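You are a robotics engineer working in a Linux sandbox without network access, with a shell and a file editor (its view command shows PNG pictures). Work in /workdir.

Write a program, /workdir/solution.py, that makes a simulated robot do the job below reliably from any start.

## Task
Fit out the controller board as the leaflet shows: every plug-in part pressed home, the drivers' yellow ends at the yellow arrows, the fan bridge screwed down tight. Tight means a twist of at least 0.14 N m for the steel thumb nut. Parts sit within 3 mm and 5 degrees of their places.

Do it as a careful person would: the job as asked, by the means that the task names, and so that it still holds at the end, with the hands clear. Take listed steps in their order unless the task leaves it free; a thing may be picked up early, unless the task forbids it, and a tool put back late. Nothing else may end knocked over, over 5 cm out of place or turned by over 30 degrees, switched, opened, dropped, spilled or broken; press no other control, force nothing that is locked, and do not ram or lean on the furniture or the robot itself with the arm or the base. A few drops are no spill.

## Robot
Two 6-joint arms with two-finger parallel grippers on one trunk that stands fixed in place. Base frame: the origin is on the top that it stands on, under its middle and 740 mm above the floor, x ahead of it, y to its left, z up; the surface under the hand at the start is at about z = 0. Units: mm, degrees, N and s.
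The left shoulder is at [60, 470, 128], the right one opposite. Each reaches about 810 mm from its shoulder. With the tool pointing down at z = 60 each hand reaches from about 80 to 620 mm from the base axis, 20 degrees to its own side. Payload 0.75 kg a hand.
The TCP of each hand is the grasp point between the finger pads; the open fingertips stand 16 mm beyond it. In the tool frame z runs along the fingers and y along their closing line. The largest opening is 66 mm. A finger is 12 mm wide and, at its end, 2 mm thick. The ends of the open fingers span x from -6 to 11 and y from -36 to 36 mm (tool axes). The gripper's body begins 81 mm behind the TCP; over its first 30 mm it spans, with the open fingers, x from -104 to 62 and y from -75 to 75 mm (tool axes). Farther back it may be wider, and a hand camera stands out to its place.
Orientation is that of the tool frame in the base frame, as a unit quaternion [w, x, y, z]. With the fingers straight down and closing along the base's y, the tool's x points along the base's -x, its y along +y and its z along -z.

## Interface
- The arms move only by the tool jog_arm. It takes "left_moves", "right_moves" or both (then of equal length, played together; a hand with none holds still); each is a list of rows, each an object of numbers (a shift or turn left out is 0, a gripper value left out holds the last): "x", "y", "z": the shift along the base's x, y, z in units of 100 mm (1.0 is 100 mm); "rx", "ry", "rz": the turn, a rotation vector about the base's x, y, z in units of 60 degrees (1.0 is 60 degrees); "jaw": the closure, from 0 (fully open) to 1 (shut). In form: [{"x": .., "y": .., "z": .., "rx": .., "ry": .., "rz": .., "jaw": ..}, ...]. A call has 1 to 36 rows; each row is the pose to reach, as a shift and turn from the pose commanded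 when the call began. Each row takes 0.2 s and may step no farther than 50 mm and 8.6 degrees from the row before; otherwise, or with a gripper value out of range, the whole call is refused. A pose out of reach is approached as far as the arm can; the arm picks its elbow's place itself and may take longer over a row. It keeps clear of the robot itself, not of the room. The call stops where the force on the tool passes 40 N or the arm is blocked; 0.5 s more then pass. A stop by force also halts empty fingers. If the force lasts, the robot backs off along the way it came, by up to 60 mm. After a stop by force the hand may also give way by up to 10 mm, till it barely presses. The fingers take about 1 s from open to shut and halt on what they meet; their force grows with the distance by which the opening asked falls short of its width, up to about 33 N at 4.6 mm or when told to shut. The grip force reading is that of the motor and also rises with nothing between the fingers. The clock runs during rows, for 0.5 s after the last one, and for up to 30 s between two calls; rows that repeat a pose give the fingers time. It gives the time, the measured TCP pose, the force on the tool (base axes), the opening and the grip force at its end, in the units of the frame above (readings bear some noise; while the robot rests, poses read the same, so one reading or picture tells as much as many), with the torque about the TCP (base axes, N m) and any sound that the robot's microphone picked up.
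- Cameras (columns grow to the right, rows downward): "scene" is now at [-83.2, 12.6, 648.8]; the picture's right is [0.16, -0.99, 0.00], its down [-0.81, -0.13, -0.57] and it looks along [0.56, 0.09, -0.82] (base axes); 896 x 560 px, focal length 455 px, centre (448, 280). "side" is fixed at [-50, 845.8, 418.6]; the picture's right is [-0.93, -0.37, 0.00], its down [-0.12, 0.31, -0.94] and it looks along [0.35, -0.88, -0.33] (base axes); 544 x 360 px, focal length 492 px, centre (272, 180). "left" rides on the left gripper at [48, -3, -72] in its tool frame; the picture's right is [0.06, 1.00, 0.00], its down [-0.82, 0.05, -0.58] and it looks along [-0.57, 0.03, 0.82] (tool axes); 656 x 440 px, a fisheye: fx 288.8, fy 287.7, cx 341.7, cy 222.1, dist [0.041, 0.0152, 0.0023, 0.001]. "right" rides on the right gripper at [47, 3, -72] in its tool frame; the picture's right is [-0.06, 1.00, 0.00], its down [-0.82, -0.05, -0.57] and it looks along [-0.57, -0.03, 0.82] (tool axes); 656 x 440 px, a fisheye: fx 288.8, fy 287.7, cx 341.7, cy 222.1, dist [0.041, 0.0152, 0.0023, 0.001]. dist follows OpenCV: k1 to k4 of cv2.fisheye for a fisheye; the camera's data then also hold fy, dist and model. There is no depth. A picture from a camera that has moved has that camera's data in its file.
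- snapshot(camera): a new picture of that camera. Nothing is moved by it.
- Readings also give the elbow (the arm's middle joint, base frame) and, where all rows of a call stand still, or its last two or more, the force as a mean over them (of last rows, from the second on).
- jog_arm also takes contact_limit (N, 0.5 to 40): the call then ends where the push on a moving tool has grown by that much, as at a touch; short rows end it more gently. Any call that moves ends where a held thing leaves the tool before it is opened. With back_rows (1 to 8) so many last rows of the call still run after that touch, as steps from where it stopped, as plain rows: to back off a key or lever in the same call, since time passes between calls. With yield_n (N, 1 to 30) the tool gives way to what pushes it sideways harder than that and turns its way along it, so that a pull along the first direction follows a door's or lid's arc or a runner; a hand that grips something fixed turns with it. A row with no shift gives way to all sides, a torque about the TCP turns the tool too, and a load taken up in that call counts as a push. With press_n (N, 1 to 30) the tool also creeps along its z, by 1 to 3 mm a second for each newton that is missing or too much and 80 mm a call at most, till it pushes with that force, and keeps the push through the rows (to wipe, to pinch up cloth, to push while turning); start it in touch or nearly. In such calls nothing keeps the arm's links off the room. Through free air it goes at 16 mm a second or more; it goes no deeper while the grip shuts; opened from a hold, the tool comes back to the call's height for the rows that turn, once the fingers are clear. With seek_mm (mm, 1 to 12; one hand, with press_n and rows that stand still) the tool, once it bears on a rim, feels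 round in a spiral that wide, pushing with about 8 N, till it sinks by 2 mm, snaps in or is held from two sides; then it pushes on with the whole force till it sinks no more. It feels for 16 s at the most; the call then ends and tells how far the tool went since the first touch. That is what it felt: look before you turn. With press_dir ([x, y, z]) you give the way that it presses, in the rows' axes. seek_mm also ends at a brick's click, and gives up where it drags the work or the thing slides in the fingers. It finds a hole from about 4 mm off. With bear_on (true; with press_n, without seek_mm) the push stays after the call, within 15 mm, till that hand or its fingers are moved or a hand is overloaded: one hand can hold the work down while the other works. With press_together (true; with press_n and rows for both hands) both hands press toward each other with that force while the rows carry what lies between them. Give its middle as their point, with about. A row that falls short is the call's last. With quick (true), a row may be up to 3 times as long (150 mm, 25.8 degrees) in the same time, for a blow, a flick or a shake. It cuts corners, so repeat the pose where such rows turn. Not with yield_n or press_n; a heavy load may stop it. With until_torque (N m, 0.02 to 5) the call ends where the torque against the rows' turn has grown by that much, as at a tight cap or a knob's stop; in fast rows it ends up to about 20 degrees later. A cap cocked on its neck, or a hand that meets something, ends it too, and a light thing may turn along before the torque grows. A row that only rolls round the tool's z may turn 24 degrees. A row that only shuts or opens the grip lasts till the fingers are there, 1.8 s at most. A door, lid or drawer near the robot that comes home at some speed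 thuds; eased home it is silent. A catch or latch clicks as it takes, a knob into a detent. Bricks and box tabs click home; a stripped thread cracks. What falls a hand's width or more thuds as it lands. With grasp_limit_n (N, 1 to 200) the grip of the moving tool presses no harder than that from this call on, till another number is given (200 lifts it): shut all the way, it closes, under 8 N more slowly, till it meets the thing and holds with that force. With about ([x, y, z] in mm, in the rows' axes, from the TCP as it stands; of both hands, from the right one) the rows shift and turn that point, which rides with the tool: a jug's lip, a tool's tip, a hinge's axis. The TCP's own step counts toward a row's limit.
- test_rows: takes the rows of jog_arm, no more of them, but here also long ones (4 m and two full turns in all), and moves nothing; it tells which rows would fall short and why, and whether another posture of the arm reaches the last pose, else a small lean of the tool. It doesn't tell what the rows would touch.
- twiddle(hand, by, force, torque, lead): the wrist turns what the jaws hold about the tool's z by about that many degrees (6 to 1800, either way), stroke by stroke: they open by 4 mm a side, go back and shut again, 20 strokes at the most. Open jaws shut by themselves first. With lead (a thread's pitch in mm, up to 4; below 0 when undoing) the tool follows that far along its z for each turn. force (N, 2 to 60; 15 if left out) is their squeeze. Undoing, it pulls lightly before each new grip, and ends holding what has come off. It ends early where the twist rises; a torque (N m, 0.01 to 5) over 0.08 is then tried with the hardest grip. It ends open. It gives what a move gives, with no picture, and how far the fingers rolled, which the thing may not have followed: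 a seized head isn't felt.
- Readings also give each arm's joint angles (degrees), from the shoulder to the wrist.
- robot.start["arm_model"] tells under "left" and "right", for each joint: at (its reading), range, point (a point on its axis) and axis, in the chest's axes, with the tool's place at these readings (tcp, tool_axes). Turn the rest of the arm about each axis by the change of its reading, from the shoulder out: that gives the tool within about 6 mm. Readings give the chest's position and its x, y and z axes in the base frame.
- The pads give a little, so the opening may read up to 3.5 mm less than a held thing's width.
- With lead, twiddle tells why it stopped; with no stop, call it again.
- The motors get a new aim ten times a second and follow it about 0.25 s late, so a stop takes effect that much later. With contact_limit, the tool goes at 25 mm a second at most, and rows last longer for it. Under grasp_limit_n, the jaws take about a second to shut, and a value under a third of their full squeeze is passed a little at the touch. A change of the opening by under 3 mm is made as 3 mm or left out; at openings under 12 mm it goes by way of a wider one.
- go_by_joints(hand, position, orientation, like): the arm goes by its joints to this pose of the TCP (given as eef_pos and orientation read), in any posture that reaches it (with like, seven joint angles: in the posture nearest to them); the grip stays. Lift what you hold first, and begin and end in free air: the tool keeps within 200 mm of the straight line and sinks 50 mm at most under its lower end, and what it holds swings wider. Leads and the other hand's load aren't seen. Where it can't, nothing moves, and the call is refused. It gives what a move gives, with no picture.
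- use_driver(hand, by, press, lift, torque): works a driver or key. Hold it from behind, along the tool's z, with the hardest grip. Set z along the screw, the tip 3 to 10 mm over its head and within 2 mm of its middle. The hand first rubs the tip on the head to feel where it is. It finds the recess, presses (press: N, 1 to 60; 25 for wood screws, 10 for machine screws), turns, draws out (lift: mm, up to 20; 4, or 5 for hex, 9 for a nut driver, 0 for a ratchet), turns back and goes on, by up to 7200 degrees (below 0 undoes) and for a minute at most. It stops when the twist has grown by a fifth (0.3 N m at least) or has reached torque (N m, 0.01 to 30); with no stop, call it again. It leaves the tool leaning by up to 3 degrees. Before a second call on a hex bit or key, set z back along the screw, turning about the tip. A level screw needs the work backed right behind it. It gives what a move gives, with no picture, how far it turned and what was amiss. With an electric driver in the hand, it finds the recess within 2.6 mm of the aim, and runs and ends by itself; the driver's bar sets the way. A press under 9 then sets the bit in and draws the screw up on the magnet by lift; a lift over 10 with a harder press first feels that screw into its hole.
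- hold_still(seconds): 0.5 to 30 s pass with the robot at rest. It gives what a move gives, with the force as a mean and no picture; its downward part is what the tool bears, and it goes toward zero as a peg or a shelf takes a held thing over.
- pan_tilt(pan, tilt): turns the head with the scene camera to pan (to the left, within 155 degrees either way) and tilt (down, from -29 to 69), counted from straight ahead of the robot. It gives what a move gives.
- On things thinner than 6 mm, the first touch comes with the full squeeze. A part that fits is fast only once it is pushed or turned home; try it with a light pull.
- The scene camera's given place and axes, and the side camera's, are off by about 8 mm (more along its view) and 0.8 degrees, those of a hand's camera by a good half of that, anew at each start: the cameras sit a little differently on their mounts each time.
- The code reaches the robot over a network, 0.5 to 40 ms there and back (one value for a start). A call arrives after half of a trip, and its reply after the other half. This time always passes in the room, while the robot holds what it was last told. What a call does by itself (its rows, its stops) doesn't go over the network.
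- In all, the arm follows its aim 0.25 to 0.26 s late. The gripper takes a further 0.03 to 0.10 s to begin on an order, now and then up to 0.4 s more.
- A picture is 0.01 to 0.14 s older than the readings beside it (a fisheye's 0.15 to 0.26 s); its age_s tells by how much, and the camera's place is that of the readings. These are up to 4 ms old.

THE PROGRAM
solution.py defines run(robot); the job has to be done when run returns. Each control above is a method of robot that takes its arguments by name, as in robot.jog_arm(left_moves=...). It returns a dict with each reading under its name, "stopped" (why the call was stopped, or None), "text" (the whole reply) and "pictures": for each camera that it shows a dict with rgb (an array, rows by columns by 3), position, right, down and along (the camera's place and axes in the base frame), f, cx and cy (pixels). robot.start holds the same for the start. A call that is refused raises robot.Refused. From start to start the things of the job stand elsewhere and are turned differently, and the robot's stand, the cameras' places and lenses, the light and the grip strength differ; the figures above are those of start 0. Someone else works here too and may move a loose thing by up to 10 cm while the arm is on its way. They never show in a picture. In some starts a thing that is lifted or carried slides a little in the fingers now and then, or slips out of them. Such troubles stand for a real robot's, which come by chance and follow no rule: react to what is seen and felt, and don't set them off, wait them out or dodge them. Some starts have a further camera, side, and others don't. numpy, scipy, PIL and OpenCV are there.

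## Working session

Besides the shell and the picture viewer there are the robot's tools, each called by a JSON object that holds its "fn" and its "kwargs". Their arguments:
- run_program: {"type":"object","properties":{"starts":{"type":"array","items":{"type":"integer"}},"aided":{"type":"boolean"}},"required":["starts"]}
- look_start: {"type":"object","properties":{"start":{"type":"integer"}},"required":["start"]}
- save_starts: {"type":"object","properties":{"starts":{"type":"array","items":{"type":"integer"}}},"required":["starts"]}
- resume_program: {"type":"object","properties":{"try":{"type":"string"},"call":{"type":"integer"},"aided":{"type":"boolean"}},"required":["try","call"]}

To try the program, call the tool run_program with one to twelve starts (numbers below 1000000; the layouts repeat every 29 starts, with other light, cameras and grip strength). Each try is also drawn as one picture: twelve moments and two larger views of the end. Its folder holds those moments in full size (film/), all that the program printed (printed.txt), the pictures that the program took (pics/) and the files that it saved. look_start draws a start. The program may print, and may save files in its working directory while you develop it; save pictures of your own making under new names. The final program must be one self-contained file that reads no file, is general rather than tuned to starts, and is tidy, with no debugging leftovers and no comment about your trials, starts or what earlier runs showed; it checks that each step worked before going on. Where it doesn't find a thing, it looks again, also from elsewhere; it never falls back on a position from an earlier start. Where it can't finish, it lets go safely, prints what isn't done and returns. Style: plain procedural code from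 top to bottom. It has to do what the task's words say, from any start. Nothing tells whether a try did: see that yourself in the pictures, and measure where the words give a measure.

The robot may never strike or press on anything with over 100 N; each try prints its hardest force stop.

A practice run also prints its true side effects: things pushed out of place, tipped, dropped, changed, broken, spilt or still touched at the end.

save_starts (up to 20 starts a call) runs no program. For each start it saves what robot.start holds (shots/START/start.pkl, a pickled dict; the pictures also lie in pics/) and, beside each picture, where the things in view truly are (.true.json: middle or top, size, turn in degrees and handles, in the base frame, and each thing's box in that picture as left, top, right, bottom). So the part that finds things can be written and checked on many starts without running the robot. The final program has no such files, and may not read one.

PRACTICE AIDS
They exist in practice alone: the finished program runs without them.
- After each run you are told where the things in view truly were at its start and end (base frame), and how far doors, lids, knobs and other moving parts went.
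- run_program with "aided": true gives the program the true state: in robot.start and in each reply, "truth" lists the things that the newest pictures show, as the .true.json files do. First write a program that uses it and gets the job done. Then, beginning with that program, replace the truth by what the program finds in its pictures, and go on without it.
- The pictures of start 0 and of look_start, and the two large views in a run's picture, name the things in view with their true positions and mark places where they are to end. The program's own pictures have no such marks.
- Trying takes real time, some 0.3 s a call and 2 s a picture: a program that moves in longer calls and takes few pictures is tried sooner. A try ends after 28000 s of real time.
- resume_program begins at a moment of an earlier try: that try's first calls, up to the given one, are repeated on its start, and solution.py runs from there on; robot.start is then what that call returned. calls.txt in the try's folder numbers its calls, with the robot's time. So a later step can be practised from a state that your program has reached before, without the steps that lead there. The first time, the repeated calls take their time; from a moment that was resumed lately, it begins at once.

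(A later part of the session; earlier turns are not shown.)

```bash
cd /workdir; cat src/a_geometry.py src/b_models.py src/c_arm.py
```

```text
import functools
from types import SimpleNamespace as Record

import cv2
import numpy as np
from scipy.ndimage import gaussian_filter
from scipy.spatial.transform import Rotation

cv2.setNumThreads(1)
norm = np.linalg.norm
inverse = np.linalg.inv
X, Y, Z = np.eye(3)


# ---------------------------------------------------------------- poses

def pose(turn=np.eye(3), place=(0, 0, 0)):
    matrix = np.eye(4)
    matrix[:3, :3] = turn
    matrix[:3, 3] = place
    return matrix


def shift(x, y, z):
    return pose(place=(x, y, z))


def turn_by(vector):
    return cv2.Rodrigues(np.asarray(vector, float))[0]


def turn_about(axis, degrees):
    return turn_by(np.radians(degrees) * np.asarray(axis, float))


def turn_vector(turn):
    return Rotation.from_matrix(turn[:3, :3]).as_rotvec()


def angle_between(a, b):
    """The angle in degrees between the turns of two poses."""
    return np.degrees(np.arccos(np.clip((np.sum(a[:3, :3] * b[:3, :3]) - 1) / 2, -1, 1)))


def distance(a, b):
    return norm(a[:3, 3] - b[:3, 3])


def unit(vector):
    vector = np.asarray(vector, float)
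    return vector / (norm(vector, axis=-1, keepdims=True) + 1e-12)


def frame(z, x):
    """The turn whose z axis lies along z and whose x axis lies nearest to x."""
    z = unit(z)
    x = unit(x - z * (np.asarray(x) @ z))
    return np.array([x, np.cross(z, x), z]).T


def carry(matrix, points):
    return np.asarray(points, float) @ matrix[:3, :3].T + matrix[:3, 3]


def nudged(matrix, step):
    """A pose shifted by step[:3] and turned in place by the rotation vector step[3:]."""
    return pose(turn_by(step[3:]) @ matrix[:3, :3], matrix[:3, 3] + step[:3])


def step_between(a, b):
    return np.r_[b[:3, 3] - a[:3, 3], turn_vector(b[:3, :3] @ a[:3, :3].T)]


# ---------------------------------------------------------------- shapes made of convex solids

def loft(lower, upper, paint, role="solid"):
    """A convex solid between two polygons. A "mark" is only seen, a "hull" is only touched."""
    return Record(lower=np.array(lower, float), upper=np.array(upper, float), paint=paint, role=role)


def box(xs, ys, zs, paint, role="solid"):
    corners = [(xs[0], ys[0]), (xs[1], ys[0]), (xs[1], ys[1]), (xs[0], ys[1])]
    return prism(corners, zs, paint, role)


def block(x, y, length, width, zs, paint, role="solid"):
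    return box((x - length / 2, x + length / 2), (y - width / 2, y + width / 2), zs, paint, role)


def prism(corners, zs, paint, role="solid"):
    return loft([(*c, zs[0]) for c in corners], [(*c, zs[1]) for c in corners], paint, role)


def cylinder(x, y, radius, zs, paint, role="solid", sides=12):
    angles = np.arange(sides) * 2 * np.pi / sides
    radius *= 1 + (np.pi / sides) ** 2 / 3
    return prism(np.c_[x + radius * np.cos(angles), y + radius * np.sin(angles)], zs, paint, role)


def solid_faces(solid):
    """The faces (as corner lists) and the edges (ends, the two faces, whether rounded) of a solid."""
    low, up, count = solid.lower, solid.upper, len(solid.lower)
    faces, edges = [low, up], []
    for i in range(count):
        k = (i + 1) % count
        faces.append(np.array([low[i], low[k], up[k], up[i]]))
        edges += [(low[i], low[k], 0, 2 + i, False), (up[i], up[k], 1, 2 + i, False),
                  (low[k], up[k], 2 + i, 2 + k, count > 6)]
    return faces, edges


def planes_of(solids):
    """The bounding planes of solids, padded to one row of equal length for each solid."""
    rows = []
    for solid in solids:
        middle = (solid.lower.mean(0) + solid.upper.mean(0)) / 2
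        row = []
        for face in solid_faces(solid)[0]:
            normal = unit(np.cross(face - face[0], np.roll(face, -1, 0) - face[0]).sum(0))
            normal *= np.sign(normal @ (face.mean(0) - middle))
            row.append(np.r_[normal, normal @ face.mean(0)])
        rows.append(row)
    longest = max(map(len, rows))
    corners = [np.r_[s.lower, s.upper] for s in solids]
    middles = np.array([(c.min(0) + c.max(0)) / 2 for c in corners])
    return Record(planes=np.array([row + row[-1:] * (longest - len(row)) for row in rows], np.float32),
                  middles=middles, radii=np.array([norm(c - m, axis=1).max() for c, m in zip(corners, middles)]))


def face_samples(face, spacing):
    """Points spread evenly over a face, and the area that each stands for."""
    if len(face) == 4:
        u, v = (max(1, round(norm(face[k] - face[0]) / spacing)) for k in (1, 3))
        a, b = np.meshgrid((np.arange(u) + 0.5) / u, (np.arange(v) + 0.5) / v)
        a, b = a.reshape(-1, 1), b.reshape(-1, 1)
        points = (1 - b) * ((1 - a) * face[0] + a * face[1]) + b * ((1 - a) * face[3] + a * face[2])
    else:
        middle = face.mean(0)
        rings = max(1, round(norm(face[0] - middle) / spacing))
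        points = np.concatenate([middle + np.sqrt((k + 0.5) / rings) * (face - middle) for k in range(rings)])
    area = norm(np.cross(face - face[0], np.roll(face, -1, 0) - face[0]).sum(0)) / 2
    return points, np.full(len(points), area / len(points))


def clearance(bounds, points):
    """About how far each point lies outside the nearest solid; below zero inside."""
    planes = bounds.planes
    heights = np.asarray(points, np.float32) @ planes[:, :, :3].reshape(-1, 3).T - planes[:, :, 3].ravel()
    return heights.reshape(len(points), *planes.shape[:2]).max(2).min(1)


def make_shape(solids, spacing):
    """Gathers solids into a shape, with samples of its edges about spacing apart."""
    seen = [s for s in solids if s.role != "hull"]
    firm = [s for s in solids if s.role != "mark"]
    shape = Record(solids=seen, firm=firm, seen=planes_of(seen), bulk=planes_of(firm),
                   paints=np.array([PAINT_NAMES.index(s.paint) for s in seen]),
                   corners=np.concatenate([np.r_[s.lower, s.upper] for s in firm]))
    shape.middle = (shape.corners.min(0) + shape.corners.max(0)) / 2
    shape.radius = norm(shape.corners - shape.middle, axis=1).max() + 0.5
    rows = []
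    for index, solid in enumerate(seen):
        for a, b, face_a, face_b, rounded in solid_faces(solid)[1]:
            length = norm(b - a)
            if length > 0.4:
                count = max(1, round(length / spacing))
                for k in range(count):
                    rows.append([*(a + (b - a) * (k + 0.5) / count), *unit(b - a), length / count,
                                 index, face_a, face_b, rounded])
    rows = np.array(rows)
    rows = rows[clearance(shape.seen, rows[:, :3]) > -0.02]
    shape.edges = Record(points=rows[:, :3], tangents=rows[:, 3:6], lengths=rows[:, 6], solids=rows[:, 7].astype(int),
                         faces=rows[:, 8:10].astype(int), rounded=rows[:, 10] > 0)
    shape.boldness = np.where(shape.paints == PAINT_NAMES.index("gold"), 0.2, 1.0)[shape.edges.solids]
    return shape


def cast(bounds, eye, rays):
    """Where unit rays from the eye first meet the solids: range, solid and face (inf, -1, 0 for a miss)."""
    offsets = (bounds.middles - eye).astype(np.float32)
    rays = rays.astype(np.float32)
    along = rays @ offsets.T
    ray, solid = np.nonzero(np.sum(offsets ** 2, 1) - along * np.abs(along) < bounds.radii ** 2)
    ranges, solids, faces = np.full(len(rays), np.inf), np.full(len(rays), -1), np.zeros(len(rays), int)
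    slope = np.einsum("nfk,nk->nf", bounds.planes[solid, :, :3], rays[ray]) + 1e-9
    reach = (bounds.planes[:, :, 3] - bounds.planes[:, :, :3] @ eye).astype(np.float32)[solid] / slope
    entries = np.where(slope < 0, reach, -np.inf)
    face = entries.argmax(1)
    entry = entries[np.arange(len(face)), face]
    hit = np.nonzero((entry > 0) & (entry < np.where(slope > 0, reach, np.inf).min(1)))[0]
    hit = hit[np.argsort(-entry[hit])]
    ranges[ray[hit]], solids[ray[hit]], faces[ray[hit]] = entry[hit], solid[hit], face[hit]
    return ranges, solids, faces


# ---------------------------------------------------------------- cameras

def project(lens, points):
    """Pixels of points given in a camera's frame."""
    radius = np.hypot(points[..., 0], points[..., 1]) + 1e-9
    if lens.dist is None:
        scale = 1 / np.maximum(points[..., 2], 1e-3)
    else:
        angle = np.arctan2(radius, points[..., 2])
        scale = angle * np.polyval([*lens.dist[::-1], 1], np.minimum(angle, 1.6) ** 2) / radius
    return points[..., :2] * scale[..., None] * lens.focal + lens.centre


def pixel_rays(lens, pixels):
    flat = (np.asarray(pixels, float) - lens.centre) / lens.focal
    radius = norm(flat, axis=-1, keepdims=True) + 1e-9
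    angle = np.arctan(radius) if lens.dist is None else radius
    if lens.dist is not None:
        for _ in range(12):
            angle = radius / np.polyval([*lens.dist[::-1], 1], angle ** 2)
    return np.concatenate([flat / radius * np.sin(angle), np.cos(angle)], -1)


def pixels_of(view, points):
    return project(view.lens, (points - view.pose[:3, 3]) @ view.pose[:3, :3])


def sample(image, pixels, outside=0):
    """The image at pixels of any array shape, by linear interpolation."""
    flat = np.asarray(pixels, np.float32).reshape(-1, 2)
    count = len(flat)
    padded = np.zeros((count // 512 + 1, 512, 2), np.float32)
    padded.reshape(-1, 2)[:count] = flat
    values = cv2.remap(image, padded, None, cv2.INTER_LINEAR, borderValue=(outside,) * 4)
    return values.reshape(-1, *image.shape[2:])[:count].reshape(*np.shape(pixels)[:-1], *image.shape[2:])


def blur(image, sigma):
    return cv2.GaussianBlur(image, (0, 0), sigma)


# ---------------------------------------------------------------- the things of the job

PAINTS = {
    "mat": (72, 110, 156), "holder": (205, 202, 192), "pcb": (35, 105, 52), "steel": (200, 200, 198),
    "brass": (150, 130, 40), "yellow": (225, 185, 40), "socket": (62, 60, 58), "hole": (18, 17, 16),
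    "red socket": (150, 45, 42), "blue socket": (55, 90, 165), "green socket": (50, 130, 55),
    "orange socket": (200, 100, 45), "teal": (50, 105, 110), "finger": (36, 34, 32), "black": (50, 48, 45),
    "navy": (35, 65, 135), "groove": (12, 20, 45), "purple": (85, 40, 115), "gold": (170, 135, 55), "copper": (130, 80, 45),
    "red": (205, 38, 32), "blue": (48, 115, 190), "green": (65, 165, 75), "orange": (220, 108, 45),
    "grey": (150, 148, 143), "cream": (225, 218, 200), "tray": (165, 28, 25), "paper": (230, 222, 205)}
PAINT_NAMES = list(PAINTS)
PAINT_COLOURS = np.array(list(PAINTS.values()), float)
SHINY = np.array([name in ("steel", "brass", "gold", "copper") for name in PAINTS])

PCB_TOP, SOCKET_TOP, POST_TOP, STUD_TOP = 12.0, 22.0, 47.7, 66.5
DRIVER_SOCKETS = [(36, 48), (36, 16), (36, -16), (36, -48)]
POSTS = [(36, 80), (36, -80)]
SOCKETS = {"red fuse": (-6, 70), "blue fuse": (-6, 26), "relay": (-6, -22), "memory stick": (-6, -70),
           "green plug": (-44, 55), "orange plug": (-44, 0), "black plug": (-44, -55)}
STICK_POCKET = (-22, -26, 16)
PLUG_WIDTHS = {"green plug": 20, "orange plug": 15, "black plug": 10}


def socket_solids(x, y, length, width, heights, paint, slots):
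    """A block with slots (offset in y, length, width) marked on its top."""
    top = heights[1]
    return [block(x, y, length, width, heights, paint)] + \
        [block(x, y + offset, along, across, (top - 0.5, top + 0.03), "hole", "mark") for offset, along, across in slots]


def board_solids():
    heights = (PCB_TOP, SOCKET_TOP)
    solids = [block(0, 0, 130.5, 198.5, (0, 10.3), "steel"), block(0, 0, 123.7, 191.7, (10.3, PCB_TOP), "pcb"),
              block(0, 0, 175.2, 23.2, (0, 2.7), "steel")]
    solids += [cylinder(x, 0, 4.8, (2.7, 6), "steel") for x in (-77, 77)]
    for x, y in DRIVER_SOCKETS:
        solids += socket_solids(x, y, 23.8, 18.8, heights, "socket", [(6.35, 20, 2.3), (-6.35, 20, 2.3)])
        solids.append(prism([(15.8, y - 7.5), (23.1, y), (15.8, y + 7.5)], (PCB_TOP - 0.5, PCB_TOP + 0.03), "yellow", "mark"))
    for colour in ("red", "blue"):
        solids += socket_solids(*SOCKETS[colour + " fuse"], 10.8, 23.8, heights, colour + " socket", [(0, 2.2, 16)])
    solids += socket_solids(*SOCKETS["relay"], 17.8, 25.8, heights, "socket", [(6.5, 7.8, 2.3), (-6.5, 7.8, 2.3)])
    solids += socket_solids(*SOCKETS["memory stick"], 9.8, 17.8, heights, "socket", [(0, 6, 13.6)])
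    for name, paint in zip(PLUG_WIDTHS, ("green socket", "orange socket", "socket")):
        width = PLUG_WIDTHS[name]
        solids += socket_solids(*SOCKETS[name], 11.8, width + 4.1, heights, paint, [(0, 7.9, width + 0.7)])
    for x, y in POSTS:
        solids += [cylinder(x, y, 4.8, (PCB_TOP, POST_TOP), "brass"), cylinder(x, y, 2.3, (POST_TOP, STUD_TOP), "steel")]
    return solids + [cylinder(-44, y, 3.9, (PCB_TOP, 20.5), "black") for y in (85, -85)]


def driver_holder_solids():
    solids = [block(0, 0, 169.8, 100, (0, 5.6), "holder")]
    for y in (26, -26):
        for x in (0, 50):
            solids += socket_solids(x, y, 27.6, 22.6, (5.6, 11.9), "holder", [(6.35, 20, 2.3), (-6.35, 20, 2.3)])
        solids.append(cylinder(-55, y, 2, (5.6, 10), "holder"))
    return solids


def plug_holder_solids():
    heights = (5.6, 14)
    solids = [block(0, 0, 169.8, 100, (0, 5.6), "holder")]
    for y in (26, -26):
        solids += socket_solids(-62, y, 9.8, 24, heights, "holder", [(0, 2.2, 16)])
    solids += socket_solids(-22, 26, 15.4, 23, heights, "holder", [(6.5, 7.8, 2.3), (-6.5, 7.8, 2.3)])
    solids += socket_solids(*STICK_POCKET[:2], 13.6, 20.5, (5.6, STICK_POCKET[2]), "holder", [(0, 6, 13.6)])
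    for x, y, width in ((22, 26, 20), (22, -26, 15), (64, 0, 10)):
        solids += socket_solids(x, y, 15.5, width + 8.2, heights, "holder", [(0, 7.9, width + 0.7)])
    return solids


def bridge_solids():
    solids = [block(0, 0, 44, 183.6, (0, 6), "teal"), block(0, 0, 39.2, 39.2, (6, 21), "black"),
              cylinder(0, 0, 8.3, (20.5, 21.03), "steel", "mark")]
    solids += [cylinder(0, y, 2.9, (-0.03, 6.03), "hole", "mark") for y in (80, -80)]
    return solids + [cylinder(x, y, 2.6, (20.5, 21.03), "steel", "mark", 8) for x in (16, -16) for y in (16, -16)]


def finger_solids(side):
    """A finger in the tool's frame when the jaws are shut."""
    sections = [[(x, side * y, z) for x, y in ((x0, y0), (x1, y0), (x1, y1), (x0, y1))] for x0, x1, y0, y1, z in
                ((-1.7, 8.2, 0, 2, 16.3), (-19.3, 17.4, 5, 25.7, -32), (-26, 30, 6.5, 26, -42), (-26, 31, 8, 26, -81))]
    return [loft(near, far, "finger") for near, far in zip(sections, sections[1:])]


# A part's frame has its origin where it bears on its socket, and the board's axes once it is home.

def driver_solids():
    solids = [box((-5.2, 10.1), (-7.6, 7.6), (2.4, 4.05), "purple"), box((-10.2, -5.2), (-7.6, 7.6), (2.35, 4.95), "yellow"),
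              box((-4.5, 9.4), (-6.35, 6.35), (4.05, 17), "navy")]
    solids += [block(2.45, y, 13.96, 1.6, (7, 17.03), "groove", "mark") for y in (np.arange(4) - 1.5) * 2.85]
    for y in (-6.35, 6.35):
        solids += [block(0, y, 20.15, 2.45, (0, 2.4), "black"), block(0, y, 18.6, 0.9, (-6.1, 0), "gold", "hull")]
        solids += [block(x, y, 0.8, 0.8, (-6.1, 0), "gold", "mark") for x in (np.arange(8) - 3.5) * 2.54]
    return solids


def fuse_solids(paint):
    return [block(0, 0, 4.6, 18.8, (0, 12.2), paint)] + [block(0, y, 0.5, 5.4, (-6.8, 0), "steel") for y in (-4.65, 4.65)]


def relay_solids():
    return [block(0, 0, 14.9, 22.8, (0, 24.8), "grey")] + [block(0, y, 6.1, 1, (-7.9, 0), "copper") for y in (-6.5, 6.5)]


def stick_solids():
    return [block(0, 0, 8, 17, (0.5, 33.5), "cream"), block(0, 0, 4.5, 12, (-9.5, 0.5), "steel")]


def plug_solids(paint, width):
    solids = [block(0, 0, 11.7, width, (0, 13.9), paint), block(0, 0, 6.4, width - 0.75, (-8.1, 0), paint)]
    for y in np.arange(2.5 - width / 2, width / 2, 5):
        solids += [box((-5.88, -5.5), (y - 1.45, y + 1.45), (4.15, 7.45), "hole", "mark"),
                   cylinder(0, y, 1.6, (13.5, 13.93), "steel", "mark", 8)]
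    return solids


def nut_solids():
    return [cylinder(0, 0, 9.65, (4, 13.1), "steel", sides=16), cylinder(0, 0, 7, (0, 4), "steel"),
            cylinder(0, 0, 2.9, (12.5, 13.13), "hole", "mark"), cylinder(0, 0, 2.7, (-0.03, 0.5), "hole", "mark")]


PART_SOLIDS = {"driver": driver_solids(), "red fuse": fuse_solids("red"), "blue fuse": fuse_solids("blue"),
               "relay": relay_solids(), "memory stick": stick_solids(), "nut": nut_solids(),
               **{name: plug_solids(name.split()[0], width) for name, width in PLUG_WIDTHS.items()}}
SHAPES = {kind: make_shape(solids, 2.0) for kind, solids in PART_SOLIDS.items()}
SHAPES.update({"board": make_shape(board_solids(), 5.0), "driver holder": make_shape(driver_holder_solids(), 5.0),
               "plug holder": make_shape(plug_holder_solids(), 5.0), "bridge": make_shape(bridge_solids(), 4.0)})
FINGERS = {side: make_shape(finger_solids(side), 3.0) for side in (1, -1)}


# ---------------------------------------------------------------- the arms: geometry and calibration

JOINT_AXES = np.array([-Z, Y, Y, -X, Y, -X])
TOOL_TURN = np.array([-Z, Y, X]).T
FULL_GAP = 66.0
# How far off may be: six joint zeros and two sags (degrees), the arm's foot and its camera's mount (mm, radians).
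ERROR_SPREAD = np.array([1.0, 0.7, 0.7, 3, 3, 3, 0.5, 0.5, 8, 8, 2, 0.004, 0.004, 0.002, 3, 3, 7, 0.008, 0.008, 0.008])
MODEL_NOISE = np.array([0.7, 0.7, 0.7, 0.003, 0.003, 0.003])


def read_tool(reply, hand):
    w, x, y, z = reply[hand + "_orientation"]
    return pose(Rotation.from_quat([x, y, z, w]).as_matrix(), reply[hand + "_eef_pos"])


def read_camera(picture):
    axes = np.array([picture["right"], picture["down"], picture["along"]]).T
    return pose(Rotation.from_matrix(axes).as_matrix(), picture["position"])


def make_arm(start, hand):
    model = start["arm_model"][hand]
    chest = pose(np.array(start["chest axes"]).T, start["chest position"])
    shoulder, elbow, wrist, tcp = carry(chest, [model["point"][1], model["point"][3], model["point"][5], model["tcp"]])
    arm = Record(hand=hand, shoulder=shoulder, links=[0, norm(elbow - shoulder), norm(wrist - elbow), 0, 0, norm(tcp - wrist)],
                 errors=np.zeros(len(ERROR_SPREAD)), doubt=np.diag(ERROR_SPREAD ** 2), sightings=[], fix=None, held=None,
                 command=read_tool(start, hand), gap=start[hand + "_finger_gap"], jaw=0.0,
                 band=np.array([0.38, 1.1, 0.65, 0.45, 0.45, 0.4]), bias=np.zeros(6))
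    readings, ranges = np.delete(model["at"], 2), np.delete(model["range"], 2, 0)
    arm.joints = joints_for(arm, arm.command, readings)
    arm.limits = ranges + (arm.joints - readings)[:, None]
    arm.mount = inverse(arm.command) @ read_camera(start["pictures"][hand])
    arm.grip = inverse(arm.mount)
    return arm


def chain(arm, joints):
    """The tool's pose at these joint angles, with each joint's place and axis."""
    turn, point, points, axes = np.eye(3), arm.shoulder, [], []
    for axis, angle, link in zip(JOINT_AXES, joints, arm.links):
        points.append(point)
        axes.append(turn @ axis)
        turn = turn @ turn_about(axis, angle)
        point = point + link * turn[:, 0]
    return pose(turn @ TOOL_TURN, point), np.array(points), np.array(axes)


def joints_for(arm, tool, like):
    """The joint angles for a tool pose, in the posture nearest to like; nan where it is too far."""
    _, upper, fore, _, _, hand = arm.links
    x, y, z = tool[:3, 3] - hand * tool[:3, 2] - arm.shoulder
    bend = (x * x + y * y + z * z - upper ** 2 - fore ** 2) / (2 * upper * fore)
    if abs(bend) > 1:
        return np.full(6, np.nan)
    waist, elbow = np.arctan2(y, x), np.arccos(bend)
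    lift = -np.arctan2(z, np.hypot(x, y)) - np.arctan2(fore * np.sin(elbow), upper + fore * bend)
    rest = (turn_by(waist * Z) @ turn_by((lift + elbow) * Y)).T @ tool[:3, :3] @ TOOL_TURN.T
    joints = np.degrees([-waist, lift, elbow, np.arctan2(-rest[1, 0], -rest[2, 0]), np.arccos(np.clip(rest[0, 0], -1, 1)),
                         np.arctan2(-rest[0, 1], rest[0, 2])])
    if abs(wrapped(joints[3] - like[3])) > 90 and abs(wrapped(joints[3] - like[3])) + abs(joints[4] - like[4]) > \
            abs(wrapped(joints[3] + 180 - like[3])) + abs(joints[4] + like[4]):
        joints[3:] = wrapped(joints[3] + 180), -joints[4], wrapped(joints[5] + 180)
    return joints


def wrapped(degrees):
    return (degrees + 180) % 360 - 180


def sags(joints):
    """How strongly gravity bends the shoulder and the elbow, roughly from 0 to 1."""
    upper, fore = np.cos(np.radians([joints[1], joints[1] + joints[2]]))
    return np.array([0.55 * upper + 0.45 * fore, fore])


def joint_errors(arm, joints):
    return arm.errors[:6] + np.r_[0, arm.errors[6:8] * sags(joints), 0, 0, 0]


def true_foot(arm):
    return shift(*arm.shoulder) @ nudged(np.eye(4), arm.errors[8:14]) @ shift(*-arm.shoulder)


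def true_mount(arm):
    return arm.mount @ nudged(np.eye(4), arm.errors[14:])


def model_camera(arm, joints):
    """Where the hand's camera truly is at these joint readings, and how each of the arm's errors nudges it."""
    tool, points, axes = chain(arm, joints + joint_errors(arm, joints))
    camera = true_foot(arm) @ tool @ true_mount(arm)
    by_joint = np.radians(np.c_[np.cross(axes, camera[:3, 3] - points), axes])
    by_foot = np.r_[np.eye(3, 6), np.c_[np.cross(np.eye(3), camera[:3, 3] - arm.shoulder), np.eye(3)]]
    return camera, np.r_[by_joint, by_joint[1:3] * sags(joints)[:, None], by_foot, np.kron(np.eye(2), camera[:3, :3].T)].T


def calibrate(arm, rounds):
    """Fits the arm's errors to the places at which its camera has found itself."""
    for _ in range(rounds):
        matrix, pull = np.diag(ERROR_SPREAD ** -2), -arm.errors * ERROR_SPREAD ** -2
        for sighting in arm.sightings:
            camera, moves = model_camera(arm, sighting.joints)
            miss = step_between(camera, sighting.pose)
            weighted = moves.T @ sighting.certainty / np.sqrt(1 + (miss @ sighting.certainty @ miss) / 30)
            matrix, pull = matrix + weighted @ moves, pull + weighted @ miss
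        arm.doubt = inverse(matrix)
        arm.errors = arm.errors + arm.doubt @ pull


def local_fix(arm, camera):
    """What the last picture showed the model to be off by, fading with the way from where it was taken."""
    if arm.fix is None:
        return np.zeros(6)
    return arm.fix.step * np.exp(-(distance(camera, arm.fix.camera) / 150) ** 2 - (angle_between(camera, arm.fix.camera) / 45) ** 2)


def tool_at(arm, joints=None):
    """The true pose of the tool at some joint readings, by default the present ones."""
    camera = model_camera(arm, arm.joints if joints is None else joints)[0]
    return nudged(camera, local_fix(arm, camera)) @ arm.grip


def joints_to(arm, tool, like):
    """The joint readings at which the tool truly has this pose."""
    camera = tool @ inverse(arm.grip)
    flange = inverse(true_foot(arm)) @ nudged(camera, -local_fix(arm, camera)) @ inverse(true_mount(arm))
    joints = joints_for(arm, flange, like)
    return joints - joint_errors(arm, joints)


def joint_room(arm, joints):
    """How many degrees are left to the nearest joint limit; below zero out of reach."""
    room = np.minimum(joints - arm.limits[:, 0], arm.limits[:, 1] - joints) - [0, 0, 22, 0, 0, 0]
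    return -99 if np.isnan(room).any() else room.min()


def fingers_at(tool, gap):
    return [Record(kind="finger", shape=FINGERS[side], pose=tool @ shift(0, side * gap / 2, 0)) for side in (1, -1)]
```

```bash
cd /workdir; cat src/d_grid.py src/e_edges.py src/g_look.py src/h_move.py
```

```text
# ---------------------------------------------------------------- where a camera is: the mat's grid

GRID_PITCH = 50.0


def mat_mask(image):
    red, green, blue = cv2.split(blur(image, 1.5) + 2)
    mat = (blue > 1.25 * red) & (blue < 3.6 * red) & (green > 1.1 * red) & (blue > 1.12 * green) & (blue < 1.85 * green)
    return (mat & (blue > 35)).astype(np.uint8)


def grid_marks(view):
    """Rays to bits of the mat's lines, in the camera's frame, the axis that each bit fixes and its strength."""
    eye = view.pose[:3, 3]
    cell = max(eye[2], 110) / 170
    steps = np.arange(-300, 300) * cell
    ground = np.stack([*np.meshgrid(eye[0] + steps, eye[1] + steps, indexing="ij"), np.zeros((600, 600))], -1)
    pixels = pixels_of(view, ground).astype(np.float32)
    red, green, blue = cv2.split(blur(view.image, 0.6) + 4)
    light = cv2.remap(np.log(0.6 * red + 0.4 * green), pixels, None, cv2.INTER_LINEAR)
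    on_mat = cv2.remap(cv2.erode(mat_mask(view.image), np.ones((3, 3))), pixels, None, cv2.INTER_NEAREST)
    points, axes, strengths = [], [], []
    for axis in (0, 1):
        flat, mat = (light, on_mat) if axis == 0 else (light.T.copy(), on_mat.T.copy())
        smooth = cv2.GaussianBlur(flat, (19, 7), sigmaX=4.0, sigmaY=0.9)[:, 4::9]
        mat = cv2.erode(mat, np.ones((9, 13)), borderValue=0)[:, 4::9] > 0
        above, below = smooth - np.roll(smooth, 3, 0), smooth - np.roll(smooth, -3, 0)
        ridge = (above + below) / 2
        before, after = np.roll(ridge, 1, 0), np.roll(ridge, -1, 0)
        floor = max(0.012, 3.5 * np.median(np.abs(ridge[mat]))) if mat.any() else 1
        peak = mat & (ridge > before) & (ridge >= after) & (ridge > floor) & (ridge < 0.3)
        i, k = np.nonzero(peak & (np.minimum(above, below) > 0.45 * ridge))
        across = i + 0.5 * (before - after)[i, k] / (before + after - 2 * ridge)[i, k]
        found = (np.c_[across, 4 + 9 * k] - 300) * cell
        points.append(found if axis == 0 else found[:, ::-1])
        axes.append(np.full(len(i), axis))
        strengths.append(np.minimum(ridge[i, k] / floor, 2.5))
    points = np.concatenate(points)
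    rays = unit(np.c_[points, np.full(len(points), -eye[2])]) @ view.pose[:3, :3]
    return Record(rays=rays, axes=np.concatenate(axes), strengths=np.concatenate(strengths))


def grid_lock(view, marks, spread):
    """Searches the camera's turn and height for those at which the marks repeat with the grid's pitch.

    Returns that pose, and where the lines then lie modulo the pitch."""
    rays = marks.rays @ view.pose[:3, :3].T
    weights = marks.strengths * rays[:, 2] ** 2
    random = np.random.default_rng(0)
    width = np.array([spread, spread, spread, 0.8 * spread])
    tries = random.normal(size=(2500, 4)) * width
    for _ in range(6):
        turned = np.einsum("hij,nj->hni", Rotation.from_rotvec(tries[:, :3]).as_matrix(), rays, optimize=True)
        height = view.pose[2, 3] * (1 + tries[:, 3:])
        ground = np.where(marks.axes == 0, turned[..., 0], turned[..., 1]) * height / -turned[..., 2]
        waves = weights * np.exp(2j * np.pi / GRID_PITCH * ground.astype(np.float32))
        sums = np.array([waves[:, marks.axes == axis].sum(1) for axis in (0, 1)]).T
        order = np.argsort(-np.abs(sums).sum(1))
        best, phase = tries[order[0]], np.angle(sums[order[0]]) * GRID_PITCH / (2 * np.pi)
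        width *= 0.5
        tries = np.r_[tries[order[:10]], np.repeat(tries[order[:10]], 30, 0) + random.normal(size=(300, 4)) * width]
    locked = nudged(view.pose, np.r_[0, 0, view.pose[2, 3] * best[3], best[:3]])
    return locked, locked[:2, 3] + phase


def grid_terms(camera, marks, origin):
    """How far the marks miss the grid's lines, in pixels, and how a nudge of the camera changes that."""
    rays = marks.rays @ camera[:3, :3].T
    across = np.eye(3)[marks.axes]
    ranges = camera[2, 3] / -np.minimum(rays[:, 2], -0.05)
    along = np.sum((camera[:3, 3] + rays * ranges[:, None]) * across, 1) - origin[marks.axes]
    normals = across + np.outer(np.sum(rays * across, 1) / -np.minimum(rays[:, 2], -0.05), Z)
    scale = 290 / (ranges * norm(normals, axis=1))
    misses = ((along + GRID_PITCH / 2) % GRID_PITCH - GRID_PITCH / 2) * scale
    return misses, np.c_[normals, np.cross(rays * ranges[:, None], normals)] * scale[:, None]


# ---------------------------------------------------------------- matching the edges of shapes with pictures

PIXELS_PER_RADIAN = 290.0


def trace(things, eye, rays):
    """What unit rays from the eye meet first, the mat at the latest: range, thing (-1: mat), paint and normal."""
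    hits = Record(ranges=np.minimum(eye[2] / np.maximum(-rays[:, 2], 1e-3), 2000), things=np.full(len(rays), -1),
                  paints=np.zeros(len(rays), int), normals=np.tile(Z, (len(rays), 1)))
    for index, thing in enumerate(things):
        turn, shape = thing.pose[:3, :3], thing.shape
        local_eye = (eye - thing.pose[:3, 3]) @ turn
        offset = turn @ (shape.middle - local_eye)
        along = rays @ offset
        near = np.nonzero(offset @ offset - along * np.abs(along) < shape.radius ** 2)[0]
        if len(near):
            ranges, solids, faces = cast(shape.seen, local_eye, rays[near] @ turn)
            first = ranges < hits.ranges[near] + 1.5 * (hits.things[near] < 0)
            near, solids, faces = near[first], solids[first], faces[first]
            hits.ranges[near], hits.things[near], hits.paints[near] = ranges[first], index, shape.paints[solids]
            hits.normals[near] = shape.seen.planes[solids, faces, :3] @ turn.T
    return hits


def visible_edges(view, thing, others):
    """The edge samples of a thing that a view should show, and the change of tone expected across each."""
    eye, edges = view.pose[:3, 3], thing.shape.edges
    planes = thing.shape.seen.planes[edges.solids[:, None], edges.faces]
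    facing = planes[..., :3] @ carry(inverse(thing.pose), eye) > planes[..., 3]
    points = carry(thing.pose, edges.points)
    inside = sample(view.valid, pixels_of(view, points)) > 0.99
    index = np.nonzero(inside & np.where(edges.rounded, facing.sum(1) == 1, facing.any(1)))[0]
    rays, tangents = points[index] - eye, edges.tangents[index] @ thing.pose[:3, :3].T
    ranges = norm(rays, axis=1)
    across = np.cross(rays / ranges[:, None], tangents)
    spans = norm(across, axis=1) * edges.lengths[index] * PIXELS_PER_RADIAN / ranges
    across = unit(across)
    side = across * ranges[:, None] * 0.9 / PIXELS_PER_RADIAN
    hits = trace([thing, *others, *view.fingers], eye, unit(np.r_[rays - side, rays + side]))
    own, paints = hits.things.reshape(2, -1) == 0, hits.paints.reshape(2, -1)
    normals, depths = hits.normals.reshape(2, -1, 3), hits.ranges.reshape(2, -1) - ranges
    slack = 0.3 + 1.2 * ranges / PIXELS_PER_RADIAN / np.maximum(0.2, np.abs(np.sum(normals * unit(rays), 2)))
    tones = np.sqrt(PAINT_COLOURS[paints] * (0.75 + 0.25 * normals[..., 2:]))
    seen = (own & (np.abs(depths) < slack)).any(0) & (depths > -slack).all(0) & (spans > 0.7)
    seen &= (paints[0] != paints[1]) | (np.sum(normals[0] * normals[1], 0 + 1) < 0.85) | (depths.max(0) > 4)
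    return Record(index=index[seen], points=edges.points[index[seen]], across=across[seen], spans=spans[seen],
                  changes=(tones[1] - tones[0])[seen] * ~SHINY[paints[:, seen]].any(0)[:, None],
                  paints=paints[:, seen], own=own[:, seen])


def edge_terms(view, place, edges, reach):
    """Looks for each edge up to reach pixels to both sides of where a thing at this place would show it.

    Returns how far off each was found, its weight, and how a nudge of the thing moves it."""
    eye, points = view.pose[:3, 3], carry(place, edges.points)
    sizes = norm(points - eye, axis=1, keepdims=True) / PIXELS_PER_RADIAN
    across = unit(edges.across - unit(points - eye) * np.sum(edges.across * unit(points - eye), 1, keepdims=True))
    middle = pixels_of(view, points)
    sideways = pixels_of(view, points + across * sizes) - middle
    lengthways = pixels_of(view, points + np.cross(across, unit(points - eye)) * sizes) - middle
    lengthways *= np.minimum(edges.spans, 9)[:, None] / 3
    steps = np.arange(-np.ceil(2 * reach) - 3, np.ceil(2 * reach) + 4) / 2
    pixels = middle[:, None, None] + steps[:, None, None] * sideways[:, None, None] \
        + np.array([-1, 0, 1])[:, None] * lengthways[:, None, None]
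    profile = sample(view.tones, pixels).mean(2)
    slopes = (profile[:, 3:-1] + profile[:, 4:] - profile[:, 1:-3] - profile[:, :-4]) / 3
    strengths = norm(slopes, axis=2)
    agreement = np.einsum("nsk,nk->ns", slopes, unit(edges.changes)) / (strengths + 1e-6)
    sureness = np.clip(norm(edges.changes, axis=1, keepdims=True) / 2.5, 0, 1)
    before, here, after = strengths[:, :-2], strengths[:, 1:-1], strengths[:, 2:]
    offsets = steps[3:-3] + 0.25 * (before - after) / np.minimum(before + after - 2 * here, -1e-6)
    scores = ((here > before) & (here >= after)) * here ** 2 / (here ** 2 + view.grain ** 2) * here ** 0.25
    scores *= 1 - sureness * np.clip(0.55 - agreement[:, 1:-1], 0, 0.95)
    best = (scores * np.exp(-0.5 * (steps[3:-3] / (0.6 * reach)) ** 2)).argmax(1)
    rows = np.arange(len(best))
    weights = np.minimum(scores[rows, best], 1) * np.minimum(edges.spans, 6) / 6
    moves = np.c_[across, np.cross(points - place[:3, 3], across)] / sizes
    return np.clip(offsets[rows, best], -reach, reach), weights, moves


def tapered(misses, width):
    return np.maximum(0, 1 - (misses / width) ** 2) ** 2


# ---------------------------------------------------------------- taking pictures with the hands

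def make_view(job, picture, camera):
    """A picture with its colours balanced on the mat."""
    lens = Record(focal=np.array([picture["f"], picture.get("fy", picture["f"])]),
                  centre=np.array([picture["cx"], picture["cy"]]), dist=picture.get("dist"))
    image = picture["rgb"].astype(np.float32)
    rows, columns = np.indices(image.shape[:2])
    valid = (np.minimum(rows, image.shape[0] - 1 - rows) > 2) & (np.minimum(columns, image.shape[1] - 1 - columns) > 2)
    if lens.dist is not None:
        valid &= np.hypot(columns - lens.centre[0], rows - lens.centre[1]) < 1.11 * lens.focal[0]
    mat = (mat_mask(image) > 0) & valid
    gains = PAINT_COLOURS[0] / np.median(image[mat], 0) if mat.sum() > 3000 else np.ones(3)
    noise = 1.5 * np.median(np.abs(image - blur(image, 1.0))[valid]) * gains.mean()
    balanced = np.where(image > 250, np.maximum(image * gains, image), image * gains).astype(np.float32)
    return Record(lens=lens, pose=camera, image=balanced, valid=valid.astype(np.float32), fingers=[],
                  smooth=blur(balanced, 0.55 + 0.08 * noise), tones=np.sqrt(blur(balanced, 0.5) + 4), grain=0.3 + 0.03 * noise)


def locate(view, doubt, origin, board, others):
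    """Corrects a view's pose, known to within doubt, by the grid and the board. Returns what they tell of it."""
    guess, prior = view.pose, inverse(doubt)
    marks = grid_marks(view)
    spread = np.sqrt(np.trace(doubt[3:, 3:]) / 3)
    if spread > 0.009 and len(marks.rays) > 25:
        view.pose, lines = grid_lock(view, marks, 1.2 * spread)
        step = step_between(guess, view.pose)
        likely = doubt[:2, 2:] @ np.linalg.solve(doubt[2:, 2:], step[2:])
        view.pose[:2, 3] += likely + (origin - lines - likely + GRID_PITCH / 2) % GRID_PITCH - GRID_PITCH / 2
        marks = grid_marks(view)
    for number, reach in enumerate((8, 5, 3, 2, 1.5, 1.2)):
        misses, moves = grid_terms(view.pose, marks, origin)
        weights = marks.strengths * tapered(misses, 1.2 * reach) / 0.5 ** 2
        view.marks_met = np.sum(np.abs(misses) < 1), len(misses)
        matrix, pull = moves.T * weights @ moves, -moves.T * weights @ misses
        if board is not None and number > 1:
            if number % 2 == 0:
                edges = visible_edges(view, board, others)
            if len(edges.index) > 10:
                misses, weights, moves = edge_terms(view, board.pose, edges, reach)
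                moves[:, 3:] += np.cross(board.pose[:3, 3] - view.pose[:3, 3], moves[:, :3])
                weighted = moves.T * weights * tapered(misses, 1.2 * reach) / 0.7 ** 2
                matrix, pull = matrix + weighted @ moves, pull - weighted @ misses
        view.pose = nudged(view.pose, np.linalg.solve(matrix + prior, pull + prior @ step_between(view.pose, guess)))
    return matrix


def look(job, arm):
    """A picture of a hand's camera, with the camera's true pose. The arm's model learns from it."""
    picture = job.robot.snapshot(camera=arm.hand)["pictures"][arm.hand]
    joints = joints_for(arm, read_camera(picture) @ inverse(arm.mount), arm.joints)
    camera, moves = model_camera(arm, joints)
    view = make_view(job, picture, camera)
    view.hand, view.gap, view.joints = arm.hand, arm.gap, joints
    view.fingers = fingers_at(camera @ arm.grip, arm.gap)
    held = [arm.held] if arm.held else []
    certainty = locate(view, moves @ arm.doubt @ moves.T + np.diag((1.5 * MODEL_NOISE) ** 2), job.grid, job.board, job.things + held)
    met, count = view.marks_met
    view.located = met > 0.6 * count and np.linalg.eigvalsh(certainty * np.outer(MODEL_NOISE, MODEL_NOISE))[0] > 0.5
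    if view.located:
        arm.sightings = arm.sightings[:24] + arm.sightings[24:][-30:] + [
            Record(joints=joints, pose=view.pose, certainty=inverse(inverse(certainty) + np.diag(MODEL_NOISE ** 2)))]
        calibrate(arm, 3 if len(arm.sightings) < 8 else 1)
        camera = model_camera(arm, joints)[0]
        arm.fix = Record(camera=camera, step=step_between(camera, view.pose))
    elif met <= 0.6 * count:
        view.pose = camera
    arm.joints = joints
    view.tool = view.pose @ arm.grip
    view.fingers = fingers_at(view.tool, arm.gap)
    return view


def find_fingers(arm, views):
    """Measures where the fingers are in the camera's frame, from their outline in some views."""
    tool = inverse(true_mount(arm))
    prior = np.diag(np.repeat([1.0, 0.006], 3) ** -2)
    first = tool
    for reach in (6, 4, 3, 2, 1.5):
        matrix, pull = prior, prior @ step_between(tool, first)
        for view in views:
            level = Record(**{**vars(view), "pose": shift(0, 0, 500), "fingers": []})
            for finger in fingers_at(level.pose @ tool, view.gap):
                edges = visible_edges(level, finger, [])
                misses, weights, moves = edge_terms(level, finger.pose, edges, reach)
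                moves[:, 3:] += np.cross(finger.pose[:3, 3] - level.pose[:3, 3] - tool[:3, 3], moves[:, :3])
                outline = (edges.own.sum(0) == 1) & (edges.points[:, 2] > -25)
                weighted = moves.T * weights * outline * tapered(misses, 1.2 * reach) / len(views)
                matrix, pull = matrix + weighted @ moves, pull + weighted @ misses
        tool = nudged(tool, np.linalg.solve(matrix, pull))
    arm.grip = tool


# ---------------------------------------------------------------- moving the arms

TIP = np.array([3.2, 0, 16.3])
ROW_MM, ROW_DEGREES, ROW_COUNT = 46, 8.2, 36


def take_reply(job, reply):
    job.reply = reply
    for arm in job.arms.values():
        arm.joints = joints_for(arm, read_tool(reply, arm.hand), arm.joints)
        arm.gap = reply[arm.hand + "_finger_gap"]
    return reply


def between(first, last, share):
    return nudged(first, share * step_between(first, last))


def play(job, arm, commands, jaw=None, **options):
    """Sends commanded poses as rows, split where they step too far. Returns the last reply."""
    poses = [arm.command]
    for command in commands:
        count = int(max(distance(poses[-1], command) / ROW_MM, angle_between(poses[-1], command) / ROW_DEGREES)) + 1
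        poses += [between(poses[-1], command, k / count) for k in range(1, count + 1)]
    arm.jaw = arm.jaw if jaw is None else jaw
    for first in range(1, len(poses), ROW_COUNT):
        batch = poses[first:first + ROW_COUNT]
        steps = [step_between(arm.command, command) / np.repeat([100, np.radians(60)], 3) for command in batch]
        rows = [dict(zip(("x", "y", "z", "rx", "ry", "rz"), step.tolist())) for step in steps]
        if jaw is not None:
            rows[0]["jaw"] = float(jaw)
        reply = take_reply(job, job.robot.jog_arm(**{arm.hand + "_moves": rows}, **options))
        arm.command = batch[-1]
        if reply["stopped"]:
            break
    return reply


def drive(job, arm, path, jaw=None, holds=2, relax=True, **options):
    """Takes the joints along a path of readings, aiming each past its friction, and lets them rest at the end."""
    aims, last, side = [], arm.joints, np.zeros(6)
    for joints in path:
        side = np.where(np.abs(joints - last) > 0.02, np.sign(joints - last), side)
        aims.append(joints + arm.bias + side * arm.band)
        last = joints
    aims += aims[-1:] * holds + [path[-1] + arm.bias] * relax
    reply = play(job, arm, [chain(arm, aim)[0] for aim in aims], jaw, **options)
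    arm.side = side
    return reply


def joint_path(arm, first, last):
    """Joint readings from first to last, so close that each is one row from the next."""
    fine = first + np.linspace(0, 1, 13)[:, None] * (last - first)
    tools = [chain(arm, joints)[0] for joints in fine]
    worst = max(max(distance(a, b) / ROW_MM, angle_between(a, b) / ROW_DEGREES) for a, b in zip(tools, tools[1:]))
    count = int(12 * worst / 0.92) + 1
    return [first + (last - first) * k / count for k in range(1, count + 1)]


def line_path(arm, joints, tool, step):
    """Joint readings that take the tool straight from where it is at joints to a pose."""
    first, path = tool_at(arm, joints), [joints]
    count = int(max(distance(first, tool) / step, angle_between(first, tool) / 7)) + 1
    for k in range(1, count + 1):
        path.append(joints_to(arm, between(first, tool, k / count), path[-1]))
    return path[1:]


def viewing_pose(arm, target, reach, heading, slope, raised=15):
    """The tool pose at which the camera sees target from this far, raised degrees above the picture's middle.

    It looks toward heading (degrees about z), slope degrees away from straight down."""
    ahead = turn_about(Z, heading) @ X
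    sight = np.sin(np.radians(slope)) * ahead - np.cos(np.radians(slope)) * Z
    turn = frame(sight, np.cross(Z, ahead)) @ turn_about(X, -raised)
    return pose(turn, target - reach * sight) @ arm.grip
```

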